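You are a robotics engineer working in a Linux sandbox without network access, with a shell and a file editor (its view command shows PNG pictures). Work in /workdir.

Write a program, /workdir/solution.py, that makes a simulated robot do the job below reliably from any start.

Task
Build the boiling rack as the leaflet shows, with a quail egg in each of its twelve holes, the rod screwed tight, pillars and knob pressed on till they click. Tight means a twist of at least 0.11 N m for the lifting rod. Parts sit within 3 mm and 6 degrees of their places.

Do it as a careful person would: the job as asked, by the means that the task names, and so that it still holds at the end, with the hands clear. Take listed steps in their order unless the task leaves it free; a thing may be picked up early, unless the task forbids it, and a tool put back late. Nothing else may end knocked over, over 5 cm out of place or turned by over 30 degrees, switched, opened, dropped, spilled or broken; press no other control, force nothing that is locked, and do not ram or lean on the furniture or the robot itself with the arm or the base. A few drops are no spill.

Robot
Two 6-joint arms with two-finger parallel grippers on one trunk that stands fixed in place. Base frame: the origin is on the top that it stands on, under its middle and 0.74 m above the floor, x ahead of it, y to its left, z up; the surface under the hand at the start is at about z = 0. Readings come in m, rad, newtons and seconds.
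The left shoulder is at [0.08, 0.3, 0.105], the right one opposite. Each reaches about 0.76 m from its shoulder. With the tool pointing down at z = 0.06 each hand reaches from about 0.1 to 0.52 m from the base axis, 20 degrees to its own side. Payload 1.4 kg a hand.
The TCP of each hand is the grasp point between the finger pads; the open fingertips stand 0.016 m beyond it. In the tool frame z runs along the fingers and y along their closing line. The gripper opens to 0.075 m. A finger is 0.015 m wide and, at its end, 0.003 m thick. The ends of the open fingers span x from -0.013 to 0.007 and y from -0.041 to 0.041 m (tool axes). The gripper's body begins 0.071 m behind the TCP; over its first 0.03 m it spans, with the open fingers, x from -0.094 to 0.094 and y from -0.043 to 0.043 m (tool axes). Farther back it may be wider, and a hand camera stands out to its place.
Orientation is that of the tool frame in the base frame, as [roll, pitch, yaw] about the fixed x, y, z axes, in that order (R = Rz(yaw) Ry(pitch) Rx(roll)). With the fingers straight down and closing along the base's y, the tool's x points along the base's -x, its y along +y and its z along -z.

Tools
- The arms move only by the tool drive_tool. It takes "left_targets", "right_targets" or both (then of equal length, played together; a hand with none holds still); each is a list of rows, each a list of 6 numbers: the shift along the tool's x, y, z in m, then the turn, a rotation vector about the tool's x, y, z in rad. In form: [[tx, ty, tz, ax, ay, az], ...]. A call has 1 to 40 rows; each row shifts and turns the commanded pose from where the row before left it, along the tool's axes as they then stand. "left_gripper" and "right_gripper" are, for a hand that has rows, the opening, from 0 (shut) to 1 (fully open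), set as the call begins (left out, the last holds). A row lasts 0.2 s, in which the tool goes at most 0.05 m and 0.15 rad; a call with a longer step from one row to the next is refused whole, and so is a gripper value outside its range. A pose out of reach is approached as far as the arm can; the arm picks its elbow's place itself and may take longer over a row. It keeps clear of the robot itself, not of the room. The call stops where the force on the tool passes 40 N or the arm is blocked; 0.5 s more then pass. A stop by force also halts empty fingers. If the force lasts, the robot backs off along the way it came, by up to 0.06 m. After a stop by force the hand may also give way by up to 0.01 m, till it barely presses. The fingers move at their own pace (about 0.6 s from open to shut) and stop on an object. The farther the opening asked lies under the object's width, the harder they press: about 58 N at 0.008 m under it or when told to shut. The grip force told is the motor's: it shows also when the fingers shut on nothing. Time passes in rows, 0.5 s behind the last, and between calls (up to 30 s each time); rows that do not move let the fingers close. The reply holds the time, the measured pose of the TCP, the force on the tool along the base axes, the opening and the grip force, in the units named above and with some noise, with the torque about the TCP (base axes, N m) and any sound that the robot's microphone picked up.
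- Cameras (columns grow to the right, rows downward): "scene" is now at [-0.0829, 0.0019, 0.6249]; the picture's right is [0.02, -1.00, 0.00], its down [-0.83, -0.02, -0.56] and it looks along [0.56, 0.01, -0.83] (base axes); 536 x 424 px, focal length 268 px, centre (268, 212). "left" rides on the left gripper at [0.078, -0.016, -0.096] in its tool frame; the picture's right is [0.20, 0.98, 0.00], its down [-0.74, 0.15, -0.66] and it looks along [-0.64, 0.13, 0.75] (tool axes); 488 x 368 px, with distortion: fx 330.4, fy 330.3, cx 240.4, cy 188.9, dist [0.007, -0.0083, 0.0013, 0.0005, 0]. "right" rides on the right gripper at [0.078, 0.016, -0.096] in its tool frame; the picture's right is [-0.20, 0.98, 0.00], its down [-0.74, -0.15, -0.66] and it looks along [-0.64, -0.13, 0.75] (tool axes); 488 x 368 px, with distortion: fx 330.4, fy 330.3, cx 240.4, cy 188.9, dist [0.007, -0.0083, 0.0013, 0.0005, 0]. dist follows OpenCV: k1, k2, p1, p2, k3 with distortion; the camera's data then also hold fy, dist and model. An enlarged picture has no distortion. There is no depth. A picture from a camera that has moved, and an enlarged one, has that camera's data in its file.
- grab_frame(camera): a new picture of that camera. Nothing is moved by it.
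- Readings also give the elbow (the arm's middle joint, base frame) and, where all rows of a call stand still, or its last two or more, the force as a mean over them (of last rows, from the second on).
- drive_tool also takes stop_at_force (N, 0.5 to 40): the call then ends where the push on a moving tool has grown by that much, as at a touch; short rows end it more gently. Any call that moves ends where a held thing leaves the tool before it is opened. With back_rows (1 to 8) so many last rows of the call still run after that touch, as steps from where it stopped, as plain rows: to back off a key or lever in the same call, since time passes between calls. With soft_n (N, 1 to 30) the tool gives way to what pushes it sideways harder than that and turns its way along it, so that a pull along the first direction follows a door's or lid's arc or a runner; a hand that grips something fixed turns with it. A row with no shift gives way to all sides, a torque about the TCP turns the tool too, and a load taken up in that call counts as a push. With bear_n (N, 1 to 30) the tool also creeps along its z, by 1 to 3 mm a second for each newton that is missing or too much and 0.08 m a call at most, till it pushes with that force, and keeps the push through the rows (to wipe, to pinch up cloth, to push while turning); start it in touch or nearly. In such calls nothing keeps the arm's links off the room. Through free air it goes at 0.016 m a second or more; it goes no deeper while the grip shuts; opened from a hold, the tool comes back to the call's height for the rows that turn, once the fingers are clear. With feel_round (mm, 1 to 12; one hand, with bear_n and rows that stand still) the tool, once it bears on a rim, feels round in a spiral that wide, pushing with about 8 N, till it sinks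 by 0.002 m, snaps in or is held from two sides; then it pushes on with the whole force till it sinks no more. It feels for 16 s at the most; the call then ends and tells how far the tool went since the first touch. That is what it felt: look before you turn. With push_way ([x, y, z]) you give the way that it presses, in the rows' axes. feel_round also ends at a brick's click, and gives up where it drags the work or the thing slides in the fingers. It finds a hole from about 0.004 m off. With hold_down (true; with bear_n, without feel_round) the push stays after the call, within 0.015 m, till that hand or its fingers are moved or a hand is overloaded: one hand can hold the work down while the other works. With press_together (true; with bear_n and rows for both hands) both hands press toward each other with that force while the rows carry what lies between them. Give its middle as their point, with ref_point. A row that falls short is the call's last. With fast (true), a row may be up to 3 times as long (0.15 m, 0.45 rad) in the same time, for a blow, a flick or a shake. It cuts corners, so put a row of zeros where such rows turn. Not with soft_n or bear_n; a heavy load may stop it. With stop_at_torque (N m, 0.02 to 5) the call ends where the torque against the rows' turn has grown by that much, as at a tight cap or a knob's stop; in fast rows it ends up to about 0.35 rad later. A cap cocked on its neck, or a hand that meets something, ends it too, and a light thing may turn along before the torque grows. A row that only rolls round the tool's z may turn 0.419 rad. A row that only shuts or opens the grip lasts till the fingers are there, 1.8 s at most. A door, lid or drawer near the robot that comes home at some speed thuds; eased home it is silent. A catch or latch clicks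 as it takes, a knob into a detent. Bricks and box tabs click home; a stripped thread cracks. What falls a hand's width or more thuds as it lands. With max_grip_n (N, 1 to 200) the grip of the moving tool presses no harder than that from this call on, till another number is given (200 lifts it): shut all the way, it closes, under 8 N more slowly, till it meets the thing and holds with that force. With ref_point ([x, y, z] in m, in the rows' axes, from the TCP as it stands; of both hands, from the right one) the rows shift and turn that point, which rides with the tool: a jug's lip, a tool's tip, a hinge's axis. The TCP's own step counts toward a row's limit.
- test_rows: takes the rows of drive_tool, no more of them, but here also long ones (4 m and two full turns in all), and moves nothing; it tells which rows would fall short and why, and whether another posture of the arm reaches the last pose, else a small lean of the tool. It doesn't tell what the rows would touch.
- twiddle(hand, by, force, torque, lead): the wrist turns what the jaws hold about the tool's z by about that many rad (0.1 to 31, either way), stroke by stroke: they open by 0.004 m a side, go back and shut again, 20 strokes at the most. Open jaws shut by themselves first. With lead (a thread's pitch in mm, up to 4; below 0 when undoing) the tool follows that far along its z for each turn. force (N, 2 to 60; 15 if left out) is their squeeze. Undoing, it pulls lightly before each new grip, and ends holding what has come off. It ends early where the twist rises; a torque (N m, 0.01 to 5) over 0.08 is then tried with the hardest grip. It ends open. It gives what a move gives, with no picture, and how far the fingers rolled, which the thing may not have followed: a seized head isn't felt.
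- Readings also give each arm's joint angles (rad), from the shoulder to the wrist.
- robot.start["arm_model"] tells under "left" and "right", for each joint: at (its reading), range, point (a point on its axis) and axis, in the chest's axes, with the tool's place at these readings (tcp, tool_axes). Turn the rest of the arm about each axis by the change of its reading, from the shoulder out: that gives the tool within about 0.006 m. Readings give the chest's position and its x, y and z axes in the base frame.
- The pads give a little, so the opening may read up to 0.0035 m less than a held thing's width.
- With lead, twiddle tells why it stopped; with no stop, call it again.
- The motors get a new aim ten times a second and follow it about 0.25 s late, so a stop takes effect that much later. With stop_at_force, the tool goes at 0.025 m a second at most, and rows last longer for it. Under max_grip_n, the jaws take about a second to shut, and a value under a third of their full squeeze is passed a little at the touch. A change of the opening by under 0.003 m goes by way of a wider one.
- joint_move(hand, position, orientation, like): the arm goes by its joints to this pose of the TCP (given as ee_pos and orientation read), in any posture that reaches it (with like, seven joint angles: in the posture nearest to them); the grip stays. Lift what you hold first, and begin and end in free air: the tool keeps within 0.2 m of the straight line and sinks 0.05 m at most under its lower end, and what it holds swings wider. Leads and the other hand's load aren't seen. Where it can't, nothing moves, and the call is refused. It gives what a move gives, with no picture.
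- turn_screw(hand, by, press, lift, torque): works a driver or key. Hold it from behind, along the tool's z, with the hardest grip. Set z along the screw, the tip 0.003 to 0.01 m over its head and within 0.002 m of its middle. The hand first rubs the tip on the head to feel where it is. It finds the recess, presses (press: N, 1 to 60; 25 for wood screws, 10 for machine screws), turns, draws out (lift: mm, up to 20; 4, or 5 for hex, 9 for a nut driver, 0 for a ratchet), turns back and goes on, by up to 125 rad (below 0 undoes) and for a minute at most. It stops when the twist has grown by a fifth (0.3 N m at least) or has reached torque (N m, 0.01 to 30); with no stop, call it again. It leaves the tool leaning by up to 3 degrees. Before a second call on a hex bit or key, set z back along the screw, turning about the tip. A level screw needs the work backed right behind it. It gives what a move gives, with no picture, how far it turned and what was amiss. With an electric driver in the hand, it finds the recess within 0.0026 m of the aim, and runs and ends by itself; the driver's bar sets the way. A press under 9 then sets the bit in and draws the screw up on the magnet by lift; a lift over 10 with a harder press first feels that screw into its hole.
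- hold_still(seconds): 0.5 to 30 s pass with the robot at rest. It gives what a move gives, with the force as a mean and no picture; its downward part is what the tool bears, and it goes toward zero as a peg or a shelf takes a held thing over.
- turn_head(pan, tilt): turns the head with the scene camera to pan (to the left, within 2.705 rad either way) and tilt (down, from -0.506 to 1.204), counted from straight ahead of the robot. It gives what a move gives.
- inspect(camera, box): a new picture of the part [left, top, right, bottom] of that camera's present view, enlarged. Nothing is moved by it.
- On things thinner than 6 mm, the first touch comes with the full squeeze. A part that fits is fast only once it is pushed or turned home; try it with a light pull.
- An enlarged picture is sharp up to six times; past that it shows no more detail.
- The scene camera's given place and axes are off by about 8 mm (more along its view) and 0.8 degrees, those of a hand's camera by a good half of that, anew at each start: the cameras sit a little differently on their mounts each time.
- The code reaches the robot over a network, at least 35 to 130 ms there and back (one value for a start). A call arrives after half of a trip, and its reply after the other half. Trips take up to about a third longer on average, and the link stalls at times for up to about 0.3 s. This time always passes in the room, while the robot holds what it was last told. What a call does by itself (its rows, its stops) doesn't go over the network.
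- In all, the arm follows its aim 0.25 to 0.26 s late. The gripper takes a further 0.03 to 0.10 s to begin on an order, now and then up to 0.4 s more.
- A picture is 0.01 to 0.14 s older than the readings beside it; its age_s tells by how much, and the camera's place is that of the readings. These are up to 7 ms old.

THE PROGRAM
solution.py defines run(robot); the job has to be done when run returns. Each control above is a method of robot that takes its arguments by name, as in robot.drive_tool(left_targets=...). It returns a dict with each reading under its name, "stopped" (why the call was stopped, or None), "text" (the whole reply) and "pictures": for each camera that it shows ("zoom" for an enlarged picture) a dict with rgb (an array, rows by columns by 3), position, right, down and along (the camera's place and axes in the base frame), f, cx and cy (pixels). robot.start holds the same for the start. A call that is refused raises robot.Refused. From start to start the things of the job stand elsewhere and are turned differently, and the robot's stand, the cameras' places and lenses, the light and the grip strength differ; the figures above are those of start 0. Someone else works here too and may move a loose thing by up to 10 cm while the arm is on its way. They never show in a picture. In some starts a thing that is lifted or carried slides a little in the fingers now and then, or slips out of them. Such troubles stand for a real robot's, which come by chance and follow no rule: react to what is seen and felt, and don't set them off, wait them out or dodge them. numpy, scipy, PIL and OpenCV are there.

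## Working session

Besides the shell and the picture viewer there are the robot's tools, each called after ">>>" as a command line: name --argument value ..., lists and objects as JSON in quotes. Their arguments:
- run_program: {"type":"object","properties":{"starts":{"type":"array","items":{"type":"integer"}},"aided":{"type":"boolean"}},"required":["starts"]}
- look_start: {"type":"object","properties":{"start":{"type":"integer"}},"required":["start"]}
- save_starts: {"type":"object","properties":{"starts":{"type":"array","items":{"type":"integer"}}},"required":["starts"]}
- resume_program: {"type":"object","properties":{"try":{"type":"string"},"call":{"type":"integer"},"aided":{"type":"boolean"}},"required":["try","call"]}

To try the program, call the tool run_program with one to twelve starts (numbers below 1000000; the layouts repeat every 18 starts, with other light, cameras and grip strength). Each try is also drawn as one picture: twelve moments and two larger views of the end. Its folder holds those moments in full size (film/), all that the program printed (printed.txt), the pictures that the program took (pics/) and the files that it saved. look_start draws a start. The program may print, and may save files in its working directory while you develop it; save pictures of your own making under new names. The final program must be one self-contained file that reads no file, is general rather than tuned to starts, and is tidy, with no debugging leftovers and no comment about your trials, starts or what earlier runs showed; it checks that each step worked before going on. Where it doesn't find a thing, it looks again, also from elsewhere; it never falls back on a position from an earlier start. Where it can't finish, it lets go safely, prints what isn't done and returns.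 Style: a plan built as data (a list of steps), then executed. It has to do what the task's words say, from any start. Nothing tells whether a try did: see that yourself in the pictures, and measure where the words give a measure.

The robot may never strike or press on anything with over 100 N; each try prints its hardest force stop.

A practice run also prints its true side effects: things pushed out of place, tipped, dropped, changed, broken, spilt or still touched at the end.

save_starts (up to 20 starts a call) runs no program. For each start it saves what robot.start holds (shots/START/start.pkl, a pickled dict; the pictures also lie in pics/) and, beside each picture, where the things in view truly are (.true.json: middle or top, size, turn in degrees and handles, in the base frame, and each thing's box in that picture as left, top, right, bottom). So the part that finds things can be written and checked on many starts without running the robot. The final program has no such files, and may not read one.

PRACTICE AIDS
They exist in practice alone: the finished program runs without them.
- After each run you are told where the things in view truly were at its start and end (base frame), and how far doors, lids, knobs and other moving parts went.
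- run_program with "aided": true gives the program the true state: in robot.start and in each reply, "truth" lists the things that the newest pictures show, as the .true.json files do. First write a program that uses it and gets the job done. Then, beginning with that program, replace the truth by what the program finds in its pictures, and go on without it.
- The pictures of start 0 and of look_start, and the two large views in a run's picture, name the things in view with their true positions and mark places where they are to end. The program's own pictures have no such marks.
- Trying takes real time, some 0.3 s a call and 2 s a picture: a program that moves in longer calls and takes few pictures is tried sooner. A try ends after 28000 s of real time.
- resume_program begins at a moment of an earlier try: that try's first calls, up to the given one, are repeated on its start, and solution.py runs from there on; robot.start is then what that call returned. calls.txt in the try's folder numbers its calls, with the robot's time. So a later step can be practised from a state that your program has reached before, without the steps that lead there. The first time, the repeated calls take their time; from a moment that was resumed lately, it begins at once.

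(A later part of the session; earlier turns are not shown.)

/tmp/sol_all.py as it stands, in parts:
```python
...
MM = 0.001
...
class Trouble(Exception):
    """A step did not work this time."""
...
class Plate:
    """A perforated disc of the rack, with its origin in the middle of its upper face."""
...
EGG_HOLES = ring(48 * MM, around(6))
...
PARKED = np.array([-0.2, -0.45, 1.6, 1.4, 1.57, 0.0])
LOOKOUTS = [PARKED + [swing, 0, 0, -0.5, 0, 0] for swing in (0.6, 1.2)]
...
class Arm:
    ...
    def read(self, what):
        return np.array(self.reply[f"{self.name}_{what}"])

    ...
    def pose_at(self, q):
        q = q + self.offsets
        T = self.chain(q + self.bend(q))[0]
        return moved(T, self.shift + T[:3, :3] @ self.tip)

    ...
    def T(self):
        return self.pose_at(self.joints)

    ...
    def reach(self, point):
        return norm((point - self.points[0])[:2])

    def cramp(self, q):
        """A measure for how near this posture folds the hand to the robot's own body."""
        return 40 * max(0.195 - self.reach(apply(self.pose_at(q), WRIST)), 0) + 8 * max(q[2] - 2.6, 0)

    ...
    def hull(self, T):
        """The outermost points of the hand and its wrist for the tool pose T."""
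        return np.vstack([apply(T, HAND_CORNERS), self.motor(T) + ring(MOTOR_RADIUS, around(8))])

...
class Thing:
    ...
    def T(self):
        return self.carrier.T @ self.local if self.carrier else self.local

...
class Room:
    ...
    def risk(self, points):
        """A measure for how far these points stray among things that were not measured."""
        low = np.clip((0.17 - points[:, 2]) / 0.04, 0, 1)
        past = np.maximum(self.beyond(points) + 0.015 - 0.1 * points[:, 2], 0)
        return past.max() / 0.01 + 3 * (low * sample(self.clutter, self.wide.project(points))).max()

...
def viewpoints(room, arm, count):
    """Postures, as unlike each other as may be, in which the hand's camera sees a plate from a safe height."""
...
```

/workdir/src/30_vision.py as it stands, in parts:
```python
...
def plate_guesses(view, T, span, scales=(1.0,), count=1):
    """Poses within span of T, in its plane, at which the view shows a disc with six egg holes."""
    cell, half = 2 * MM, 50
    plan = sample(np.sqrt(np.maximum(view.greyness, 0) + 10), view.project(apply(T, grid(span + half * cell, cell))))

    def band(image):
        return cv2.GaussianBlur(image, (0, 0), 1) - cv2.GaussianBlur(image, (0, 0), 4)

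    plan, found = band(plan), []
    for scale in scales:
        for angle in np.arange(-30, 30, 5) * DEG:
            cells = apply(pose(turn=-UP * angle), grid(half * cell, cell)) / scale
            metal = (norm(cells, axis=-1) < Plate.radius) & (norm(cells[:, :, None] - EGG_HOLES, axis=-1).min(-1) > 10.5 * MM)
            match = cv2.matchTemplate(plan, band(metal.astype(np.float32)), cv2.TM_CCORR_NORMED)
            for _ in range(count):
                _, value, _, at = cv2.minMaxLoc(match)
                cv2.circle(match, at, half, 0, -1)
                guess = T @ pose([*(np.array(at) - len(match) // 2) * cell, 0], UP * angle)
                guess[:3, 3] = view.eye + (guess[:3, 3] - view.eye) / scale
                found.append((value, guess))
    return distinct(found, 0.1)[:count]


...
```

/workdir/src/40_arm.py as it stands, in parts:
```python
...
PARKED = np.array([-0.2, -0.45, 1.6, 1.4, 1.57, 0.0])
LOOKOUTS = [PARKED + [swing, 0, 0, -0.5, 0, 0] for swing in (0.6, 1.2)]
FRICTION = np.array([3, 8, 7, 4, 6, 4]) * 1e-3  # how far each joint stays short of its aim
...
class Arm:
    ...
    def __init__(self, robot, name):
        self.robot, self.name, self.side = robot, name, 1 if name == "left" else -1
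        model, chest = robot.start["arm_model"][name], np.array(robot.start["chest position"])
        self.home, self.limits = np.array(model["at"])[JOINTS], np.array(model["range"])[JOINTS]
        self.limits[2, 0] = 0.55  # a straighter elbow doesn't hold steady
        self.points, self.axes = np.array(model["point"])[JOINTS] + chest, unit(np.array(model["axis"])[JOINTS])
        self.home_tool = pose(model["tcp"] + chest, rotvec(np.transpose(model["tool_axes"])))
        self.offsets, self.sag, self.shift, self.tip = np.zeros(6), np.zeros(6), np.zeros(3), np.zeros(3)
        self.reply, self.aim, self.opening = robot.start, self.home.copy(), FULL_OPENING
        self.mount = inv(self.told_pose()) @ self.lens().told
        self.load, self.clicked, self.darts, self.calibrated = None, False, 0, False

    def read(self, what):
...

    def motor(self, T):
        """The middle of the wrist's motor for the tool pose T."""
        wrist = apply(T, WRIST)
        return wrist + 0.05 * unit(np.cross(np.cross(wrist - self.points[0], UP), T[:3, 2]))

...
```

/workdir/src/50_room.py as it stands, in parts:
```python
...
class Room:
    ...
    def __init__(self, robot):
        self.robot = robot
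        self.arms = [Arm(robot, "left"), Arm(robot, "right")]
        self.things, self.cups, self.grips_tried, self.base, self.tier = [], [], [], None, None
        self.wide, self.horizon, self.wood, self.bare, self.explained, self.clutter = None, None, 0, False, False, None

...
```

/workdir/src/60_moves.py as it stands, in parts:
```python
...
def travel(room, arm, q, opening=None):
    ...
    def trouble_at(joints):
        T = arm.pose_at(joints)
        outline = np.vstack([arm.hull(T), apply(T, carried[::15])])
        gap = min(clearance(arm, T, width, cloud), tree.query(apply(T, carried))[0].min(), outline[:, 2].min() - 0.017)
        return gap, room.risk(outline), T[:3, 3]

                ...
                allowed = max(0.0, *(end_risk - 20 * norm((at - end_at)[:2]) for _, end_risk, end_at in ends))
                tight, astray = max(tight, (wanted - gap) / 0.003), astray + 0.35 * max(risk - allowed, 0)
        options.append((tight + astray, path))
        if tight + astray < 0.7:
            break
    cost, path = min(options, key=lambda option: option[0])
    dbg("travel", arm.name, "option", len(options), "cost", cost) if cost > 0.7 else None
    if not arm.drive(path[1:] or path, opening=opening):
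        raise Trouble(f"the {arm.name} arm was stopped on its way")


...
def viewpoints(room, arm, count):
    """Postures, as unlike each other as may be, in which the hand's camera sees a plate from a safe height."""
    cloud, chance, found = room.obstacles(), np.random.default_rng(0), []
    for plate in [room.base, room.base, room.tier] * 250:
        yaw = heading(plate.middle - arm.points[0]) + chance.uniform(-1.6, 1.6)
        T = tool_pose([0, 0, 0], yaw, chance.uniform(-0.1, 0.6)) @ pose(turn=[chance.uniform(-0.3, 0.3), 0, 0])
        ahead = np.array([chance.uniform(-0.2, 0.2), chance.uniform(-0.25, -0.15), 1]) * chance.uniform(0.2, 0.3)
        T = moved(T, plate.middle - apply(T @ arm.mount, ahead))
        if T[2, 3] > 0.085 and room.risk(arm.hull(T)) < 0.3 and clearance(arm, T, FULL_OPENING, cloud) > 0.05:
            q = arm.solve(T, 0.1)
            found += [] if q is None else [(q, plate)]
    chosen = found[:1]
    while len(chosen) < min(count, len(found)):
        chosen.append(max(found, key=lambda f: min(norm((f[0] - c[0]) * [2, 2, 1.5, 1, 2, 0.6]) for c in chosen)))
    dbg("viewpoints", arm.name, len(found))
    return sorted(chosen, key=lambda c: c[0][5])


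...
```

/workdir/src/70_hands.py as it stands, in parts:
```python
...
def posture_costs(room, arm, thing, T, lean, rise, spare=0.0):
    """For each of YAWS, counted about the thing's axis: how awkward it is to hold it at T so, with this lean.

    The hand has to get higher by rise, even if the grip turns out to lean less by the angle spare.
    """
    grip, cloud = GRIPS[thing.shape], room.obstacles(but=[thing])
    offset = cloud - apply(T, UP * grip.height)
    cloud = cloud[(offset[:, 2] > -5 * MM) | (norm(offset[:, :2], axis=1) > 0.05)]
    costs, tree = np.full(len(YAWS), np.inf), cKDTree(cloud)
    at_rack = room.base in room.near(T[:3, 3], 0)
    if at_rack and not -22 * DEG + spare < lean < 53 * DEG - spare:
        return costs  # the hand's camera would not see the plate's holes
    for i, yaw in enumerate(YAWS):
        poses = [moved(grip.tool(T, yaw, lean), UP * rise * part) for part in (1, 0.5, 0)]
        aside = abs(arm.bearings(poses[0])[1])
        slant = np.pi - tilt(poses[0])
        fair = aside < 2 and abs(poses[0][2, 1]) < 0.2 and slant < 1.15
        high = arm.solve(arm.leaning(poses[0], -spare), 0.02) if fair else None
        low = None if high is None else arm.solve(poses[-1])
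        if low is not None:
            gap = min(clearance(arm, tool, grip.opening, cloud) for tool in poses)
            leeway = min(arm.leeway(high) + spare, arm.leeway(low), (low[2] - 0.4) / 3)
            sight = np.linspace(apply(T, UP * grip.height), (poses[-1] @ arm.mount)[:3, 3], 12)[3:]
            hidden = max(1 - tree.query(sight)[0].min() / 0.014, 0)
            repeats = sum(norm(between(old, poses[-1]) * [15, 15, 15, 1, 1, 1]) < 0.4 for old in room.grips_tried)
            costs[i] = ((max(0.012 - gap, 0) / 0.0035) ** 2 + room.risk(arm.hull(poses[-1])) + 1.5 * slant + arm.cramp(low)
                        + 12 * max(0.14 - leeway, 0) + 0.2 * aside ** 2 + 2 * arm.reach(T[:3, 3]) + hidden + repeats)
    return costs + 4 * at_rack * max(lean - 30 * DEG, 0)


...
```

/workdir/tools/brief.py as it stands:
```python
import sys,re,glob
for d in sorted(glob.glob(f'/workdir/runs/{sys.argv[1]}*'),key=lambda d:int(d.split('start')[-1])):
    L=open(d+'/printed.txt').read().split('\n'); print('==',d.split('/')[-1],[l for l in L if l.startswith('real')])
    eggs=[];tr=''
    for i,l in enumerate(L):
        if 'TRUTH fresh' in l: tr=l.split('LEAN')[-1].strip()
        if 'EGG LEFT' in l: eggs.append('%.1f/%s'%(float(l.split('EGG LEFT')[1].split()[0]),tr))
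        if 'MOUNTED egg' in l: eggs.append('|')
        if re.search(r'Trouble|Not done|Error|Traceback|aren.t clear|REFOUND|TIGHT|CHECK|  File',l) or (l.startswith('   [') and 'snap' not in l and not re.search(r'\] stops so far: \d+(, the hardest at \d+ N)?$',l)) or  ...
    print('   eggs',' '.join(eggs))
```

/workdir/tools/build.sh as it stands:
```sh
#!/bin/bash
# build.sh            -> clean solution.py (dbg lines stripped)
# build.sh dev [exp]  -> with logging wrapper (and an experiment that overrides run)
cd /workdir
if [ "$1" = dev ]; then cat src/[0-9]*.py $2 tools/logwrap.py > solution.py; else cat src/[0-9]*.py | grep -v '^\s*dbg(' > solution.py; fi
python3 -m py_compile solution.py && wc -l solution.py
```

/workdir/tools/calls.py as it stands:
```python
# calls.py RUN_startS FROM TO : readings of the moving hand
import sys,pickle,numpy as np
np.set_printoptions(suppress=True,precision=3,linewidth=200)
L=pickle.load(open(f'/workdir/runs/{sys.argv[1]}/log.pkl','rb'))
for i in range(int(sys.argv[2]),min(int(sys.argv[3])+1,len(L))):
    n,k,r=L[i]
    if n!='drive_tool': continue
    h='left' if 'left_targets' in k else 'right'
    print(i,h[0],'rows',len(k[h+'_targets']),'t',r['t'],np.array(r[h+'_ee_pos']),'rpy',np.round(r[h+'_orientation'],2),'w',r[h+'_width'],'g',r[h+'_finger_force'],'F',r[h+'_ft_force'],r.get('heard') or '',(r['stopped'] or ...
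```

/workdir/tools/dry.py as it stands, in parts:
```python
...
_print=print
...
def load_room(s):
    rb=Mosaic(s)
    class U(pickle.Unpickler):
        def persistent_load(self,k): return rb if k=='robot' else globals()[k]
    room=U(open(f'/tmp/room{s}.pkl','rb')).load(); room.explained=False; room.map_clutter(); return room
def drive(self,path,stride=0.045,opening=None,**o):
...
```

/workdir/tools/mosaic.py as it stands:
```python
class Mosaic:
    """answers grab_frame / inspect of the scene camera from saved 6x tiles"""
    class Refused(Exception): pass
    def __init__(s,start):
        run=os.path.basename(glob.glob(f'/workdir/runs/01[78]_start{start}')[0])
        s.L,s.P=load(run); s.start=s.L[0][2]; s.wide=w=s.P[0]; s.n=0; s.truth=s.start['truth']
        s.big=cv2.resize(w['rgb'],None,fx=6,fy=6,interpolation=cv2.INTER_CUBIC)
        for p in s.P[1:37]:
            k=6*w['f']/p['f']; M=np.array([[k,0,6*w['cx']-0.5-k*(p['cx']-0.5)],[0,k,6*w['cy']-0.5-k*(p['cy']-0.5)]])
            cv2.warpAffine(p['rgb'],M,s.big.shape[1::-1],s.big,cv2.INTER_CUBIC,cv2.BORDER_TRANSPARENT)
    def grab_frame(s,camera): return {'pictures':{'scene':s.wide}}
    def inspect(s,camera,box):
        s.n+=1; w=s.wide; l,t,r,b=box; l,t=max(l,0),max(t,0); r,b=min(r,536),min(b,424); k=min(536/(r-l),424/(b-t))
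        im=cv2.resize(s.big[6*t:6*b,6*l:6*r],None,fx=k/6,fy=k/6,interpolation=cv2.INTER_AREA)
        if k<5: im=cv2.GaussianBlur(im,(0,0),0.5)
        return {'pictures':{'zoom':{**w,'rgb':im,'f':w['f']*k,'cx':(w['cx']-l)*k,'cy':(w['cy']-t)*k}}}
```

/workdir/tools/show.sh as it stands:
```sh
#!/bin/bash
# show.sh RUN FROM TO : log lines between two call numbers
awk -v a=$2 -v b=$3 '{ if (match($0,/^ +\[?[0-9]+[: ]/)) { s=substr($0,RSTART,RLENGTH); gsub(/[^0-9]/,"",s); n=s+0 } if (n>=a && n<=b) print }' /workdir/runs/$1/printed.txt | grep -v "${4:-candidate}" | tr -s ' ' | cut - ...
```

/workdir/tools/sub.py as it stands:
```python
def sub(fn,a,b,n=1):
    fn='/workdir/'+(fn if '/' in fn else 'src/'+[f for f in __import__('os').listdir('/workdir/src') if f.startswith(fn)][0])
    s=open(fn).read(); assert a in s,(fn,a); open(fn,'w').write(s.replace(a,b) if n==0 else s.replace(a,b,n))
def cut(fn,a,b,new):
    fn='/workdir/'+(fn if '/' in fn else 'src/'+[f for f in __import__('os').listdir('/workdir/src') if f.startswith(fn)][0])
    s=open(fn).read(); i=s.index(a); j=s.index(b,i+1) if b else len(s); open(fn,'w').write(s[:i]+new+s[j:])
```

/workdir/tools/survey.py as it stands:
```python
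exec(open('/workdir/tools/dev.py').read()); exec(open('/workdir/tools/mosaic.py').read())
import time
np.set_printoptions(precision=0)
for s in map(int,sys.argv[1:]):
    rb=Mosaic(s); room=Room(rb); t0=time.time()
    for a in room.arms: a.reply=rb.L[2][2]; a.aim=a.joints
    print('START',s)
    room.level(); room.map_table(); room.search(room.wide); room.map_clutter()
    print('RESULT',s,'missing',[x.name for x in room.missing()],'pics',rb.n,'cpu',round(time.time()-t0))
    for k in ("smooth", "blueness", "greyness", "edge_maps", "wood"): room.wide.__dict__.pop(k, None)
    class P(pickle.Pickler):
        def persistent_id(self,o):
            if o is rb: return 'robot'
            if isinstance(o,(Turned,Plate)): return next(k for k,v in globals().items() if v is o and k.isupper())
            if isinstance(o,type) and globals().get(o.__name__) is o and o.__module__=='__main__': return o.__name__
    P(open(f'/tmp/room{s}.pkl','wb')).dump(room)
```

```bash
cd /workdir; tools/show.sh 026_start203 105 146 "candidate\|stops so\|pick error\|see " 150| head -24; python3 tools/calls.py 026_start203 111 114 | cut -c1-120; python3 tools/calls.py 026_start203 141 144 | cut -c1-120; python3 tools/brief.py 026 150 | tail -6
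```

```text
 112: viewpoints left 107
 112: travel left option 16 cost 13.609
 115: sight base share 0.984 433 [-15.08 3.42 0.58 0.52 2.01 -1.71]
 118: sight upper tier share 0.899 426 [-8.03 -2.47 -2.79 0.03 2.07 -1.29]
 121: sight upper tier share 0.994 462 [-0.72 3.13 -6.35 0.71 1.83 -1.4 ]
 124: sight upper tier share 1.0 474 [ 0.06 -0.21 -6.04 0.12 1.82 -1.04]
 127: sight base share 0.965 444 [-3.18 0.77 -0.14 0.25 1.55 -1.35]
 130: sight base share 0.948 416 [ 2.59 1.09 -1.3 0.56 1.24 -1.27]
 133: sight base share 0.96 412 [11.9 8.91 1.49 0.59 0.71 -1.03]
 136: sight upper tier share 1.0 455 [11.53 11.39 -4.39 0.99 0.9 -0.92]
 139: sight upper tier share 1.0 457 [ 9.72 13.73 -4.13 0.87 0.95 -1.02]
 142: sight upper tier share 0.994 486 [ 4.91 12.65 -5.92 0.64 1.22 -1.04]
 142: travel left option 16 cost 18.712
 144: head sees base 1.0 490 [-0.01 -0. 0.01 0. 0. -0. ]
 145: head sees upper tier 0.998 521 [ 0.03 -0.01 -0.06 -0.02 -0.04 0. ]
 145: calibrated left misfit [3.2 4.31 3.17 2.75 2.47 5.92 7.05 2.28 1.62 2.24] off [-0.63 -0.57 -1.57 -1.71 0.62 0.23] sag [0. 0.03 0.08 0.06 0.06 0.
 145: viewpoints right 360
112 r rows 6 t 136.3 [ 0.259 -0.338  0.275] rpy [3.14 0.6  2.94] w 0.0749 g 0.0 F [-0.2, 1.6, -1.5]  
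113 l rows 29 t 148.2 [ 0.393 -0.116  0.1  ] rpy [2.87 0.59 0.71] w 0.0751 g 0.1 F [-1.3, 0.8, 0.3]  
114 l rows 1 t 149.0 [ 0.393 -0.115  0.099] rpy [2.88 0.59 0.71] w 0.0751 g 0.1 F [-0.5, 0.7, 0.9]  
141 l rows 1 t 177.6 [ 0.403 -0.031  0.125] rpy [-2.97 -0.04 -2.36] w 0.0751 g 0.0 F [-3.7, 1.6, -0.9]  
143 l rows 15 t 183.3 [0.258 0.338 0.274] rpy [ 3.14  0.59 -2.94] w 0.0751 g 0.1 F [1.4, -0.6, 2.6]  
   eggs 
== 026_start215 ['real 3250 cpu 298 calls 818']
    361: travel left option 16 cost 6.738
    368: travel left option 16 cost 8.181
    631: TIGHT [ 0.56 -0.89 0. ]
   eggs 0.9/ | 6.4/ 0.5/ | 2.6/ | 1.2/ | 1.1/ | 1.2/ | 0.4/ | 2.0/ | 0.7/ | 0.5/ | 1.0/ | 0.2/ |
```

```bash
cd /workdir; cp -r src /tmp/src_026; cat > /tmp/ed.py <<'E'
exec(open('/workdir/tools/sub.py').read())
sub('40','''    def motor(self, T):''','''    def hazard(self, q):
        """A measure for how far the elbow juts out behind the shoulder, unseen, or nears a place where the arm met something."""
        jut = max(-np.sin(q[1]) * np.sin(max(q[0], 0)) - 0.3, 0)
        return 30 * jut + sum(max(3 - 15 * norm((q - snag)[:3]), 0) for snag in self.snags)

    def motor(self, T):''')
sub('40','''        self.load, self.clicked, self.darts, self.calibrated = None, False, 0, False
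''','''        self.load, self.clicked, self.darts, self.calibrated, self.snags = None, False, 0, False, []
''')
sub('40','''        """A measure for how far the elbow juts out behind the shoulder, unseen, or nears a place where the arm met something."""''',
'''        """Grows as the elbow juts out sideways behind the shoulder, and near postures in which the arm was stopped."""''')
sub('60','''        return gap, room.risk(outline), T[:3, 3]''','''        return gap, room.risk(outline) + arm.hazard(joints), T[:3, 3]''')
sub('60','''        raise Trouble(f"the {arm.name} arm was stopped on its way")''','''        arm.snags.append(arm.joints)
        raise Trouble(f"the {arm.name} arm was stopped on its way")''')
sub('60','''np.random.default_rng(0), []''','''room.chance, []''')
sub('60','''            found += [] if q is None else [(q, plate)]''','''            found += [] if q is None or arm.hazard(q) or arm.cramp(q) else [(q, plate)]''')
sub('50','''        self.robot = robot
        self.arms''','''        self.robot, self.chance = robot, np.random.default_rng(0)
        self.arms''')
sub('70','''            costs[i] = ((max(0.012 - gap, 0) / 0.0035) ** 2 + room.risk(arm.hull(poses[-1])) + 1.5 * slant + arm.cramp(low)
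                        + 12 * max(0.14 - leeway, 0) + 0.2 * aside ** 2 + 2 * arm.reach(T[:3, 3]) + hidden + repeats)
''','''            danger = (max(0.012 - gap, 0) / 0.0035) ** 2 + room.risk(arm.hull(poses[-1])) + arm.hazard(high)
            strain = 1.5 * slant + 0.2 * aside ** 2 + 12 * max(0.14 - leeway, 0) + 2 * arm.reach(T[:3, 3]) + arm.cramp(low)
            costs[i] = danger + strain + hidden + repeats
''')
sub('30','''            metal = (norm(cells, axis=-1) < Plate.radius) & (norm(cells[:, :, None] - EGG_HOLES, axis=-1).min(-1) > 10.5 * MM)
''','''            holes = norm(cells[:, :, None] - EGG_HOLES, axis=-1).min(-1) <= 10.5 * MM
            metal = (norm(cells, axis=-1) < Plate.radius) & ~holes
''')
E
python3 /tmp/ed.py; tools/build.sh dev; cat > /tmp/vp.py <<'E'
__name__='x'
exec(open('/workdir/tools/dry.py').read())
for s in range(18,36):
    ROOM=room=load_room(s); room.chance=np.random.default_rng(0)
    for a in room.arms: a.snags=[]; a.drive([PARKED])
    _print(s,end=' ')
    for a in room.arms:
        def dbg(*x): _print(x[-1],end=' ')
        v=viewpoints(room,a,10); Q=np.array([q for q,_ in v]); _print(len(v),Q.std(0),end=' | ')
    _print()
a=room.arms[0]; _print([(a.axes[0],a.pose_at(LOOKOUTS[1])[:3,3],a.hazard(LOOKOUTS[1]),a.hazard(LOOKOUTS[0]),a.cramp(PARKED)) for a in room.arms])
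E
sed -i 's/room.explained=False; room.map_clutter()/room.explained=False; room.chance=np.random.default_rng(0); [setattr(a,"snags",[]) for a in room.arms]; room.map_clutter()/' tools/dry.py; OMP_NUM_THREADS=1 timeout 500 python3 -u /tmp/vp.py
```

```text
2019 solution.py
18 304 10 [0.44 0.26 0.26 0.18 0.33 1.3 ] | 232 10 [0.19 0.35 0.46 0.24 0.28 1.08] | 
19 291 10 [0.36 0.26 0.37 0.28 0.32 1.19] | 306 10 [0.26 0.43 0.54 0.22 0.32 1.11] | 
20 273 10 [0.34 0.29 0.36 0.24 0.36 1.07] | 170 10 [0.2  0.31 0.42 0.23 0.3  1.12] | 
21 281 10 [0.41 0.26 0.35 0.24 0.4  1.18] | 271 10 [0.28 0.39 0.46 0.15 0.34 1.22] | 
22 249 10 [0.4  0.23 0.34 0.27 0.3  1.17] | 256 10 [0.28 0.36 0.48 0.25 0.34 1.22] | 
23 93 10 [0.23 0.21 0.31 0.27 0.28 0.81] | 197 10 [0.33 0.38 0.45 0.23 0.28 0.93] | 
24 297 10 [0.46 0.27 0.33 0.24 0.28 1.19] | 258 10 [0.22 0.31 0.37 0.27 0.28 1.05] | 
25 299 10 [0.45 0.29 0.36 0.22 0.38 1.38] | 226 10 [0.26 0.38 0.48 0.15 0.31 1.07] | 
26 238 10 [0.52 0.26 0.25 0.17 0.29 1.3 ] | 235 10 [0.21 0.35 0.44 0.26 0.27 1.05] | 
27 283 10 [0.43 0.29 0.39 0.28 0.39 1.12] | 225 10 [0.27 0.42 0.54 0.17 0.3  1.09] | 
28 274 10 [0.58 0.28 0.3  0.19 0.3  1.29] | 249 10 [0.25 0.31 0.37 0.25 0.28 1.16] | 
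29 244 10 [0.34 0.24 0.37 0.29 0.29 1.11] | 247 10 [0.28 0.33 0.42 0.26 0.32 1.2 ] | 
30 252 10 [0.38 0.29 0.36 0.22 0.29 1.21] | 179 10 [0.22 0.26 0.37 0.28 0.33 1.02] | 
31 218 10 [0.38 0.27 0.36 0.24 0.26 1.02] | 262 10 [0.29 0.32 0.39 0.21 0.33 1.12] | 
32 271 10 [0.34 0.34 0.41 0.24 0.28 1.17] | 181 10 [0.24 0.29 0.4  0.24 0.31 1.1 ] | 
33 249 10 [0.42 0.28 0.31 0.21 0.3  1.16] | 185 10 [0.18 0.3  0.42 0.25 0.3  1.06] | 
34 219 10 [0.55 0.3  0.29 0.19 0.31 1.21] | 163 10 [0.21 0.26 0.26 0.15 0.21 1.03] | 
35 263 10 [0.35 0.28 0.38 0.28 0.3  1.15] | 302 10 [0.28 0.4  0.51 0.25 0.35 1.18] | 
[(array([ 0.,  0., -1.]), array([0.22, 0.05, 0.35]), np.float64(1.9803262903820884), 0, np.float64(1.9475124918366782)), (array([0., 0., 1.]), array([ 0.22, -0.05,  0.35]), np.float64(1.9803262903820884), 0, np.float64(1.9490315963269689))]
```

```bash
cd /workdir; cat > /tmp/ed.py <<'E'
exec(open('/workdir/tools/sub.py').read())
sub('40','PARKED + [swing, 0, 0, -0.5, 0, 0]','PARKED + [swing, 0.1, -0.1, -0.5, 0, 0]')
E
python3 /tmp/ed.py; tools/build.sh dev; export OMP_NUM_THREADS=1; (timeout 400 python3 -u tools/dry.py 28 31 > /tmp/dA.txt 2>&1 &) ; timeout 400 python3 -u tools/dry.py 34 25 33 > /tmp/dB.txt 2>&1; cat /tmp/dA.txt /tmp/dB.txt | tr '\n' ' ' | sed 's/START/\nS/g' | sed -E 's/ [a-z][LR]-?[0-9]+:[0-3]\.[0-9]//g' | tr -s ' ' | cut -c1-250
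```

```text
2019 solution.py

S 28 travel right option 16 cost 3.56 travel left option 16 cost 1.54 stroke left [ 60. 0. 225.] eL-16:4.1 travel left option 16 cost 1.86 travel left option 16 cost 2.07 eL-16:4.9 cpu 68 
S 31 travel left option 16 cost 3.65 stroke right [150. 0. 225.] cpu 38 
S 34 pL-48:6.6* travel left option 16 cost 1.22 stroke left [ 45. 0. 225.] cpu 71 
S 25 stroke right [165. 0. 225.] eL-16:4.9 cpu 46 
S 33 uL-8:4.1 stroke left [ 75. 0. 225.] eL0:4.7 travel right option 16 cost 1.24 eL12:5.0 cpu 49 
```

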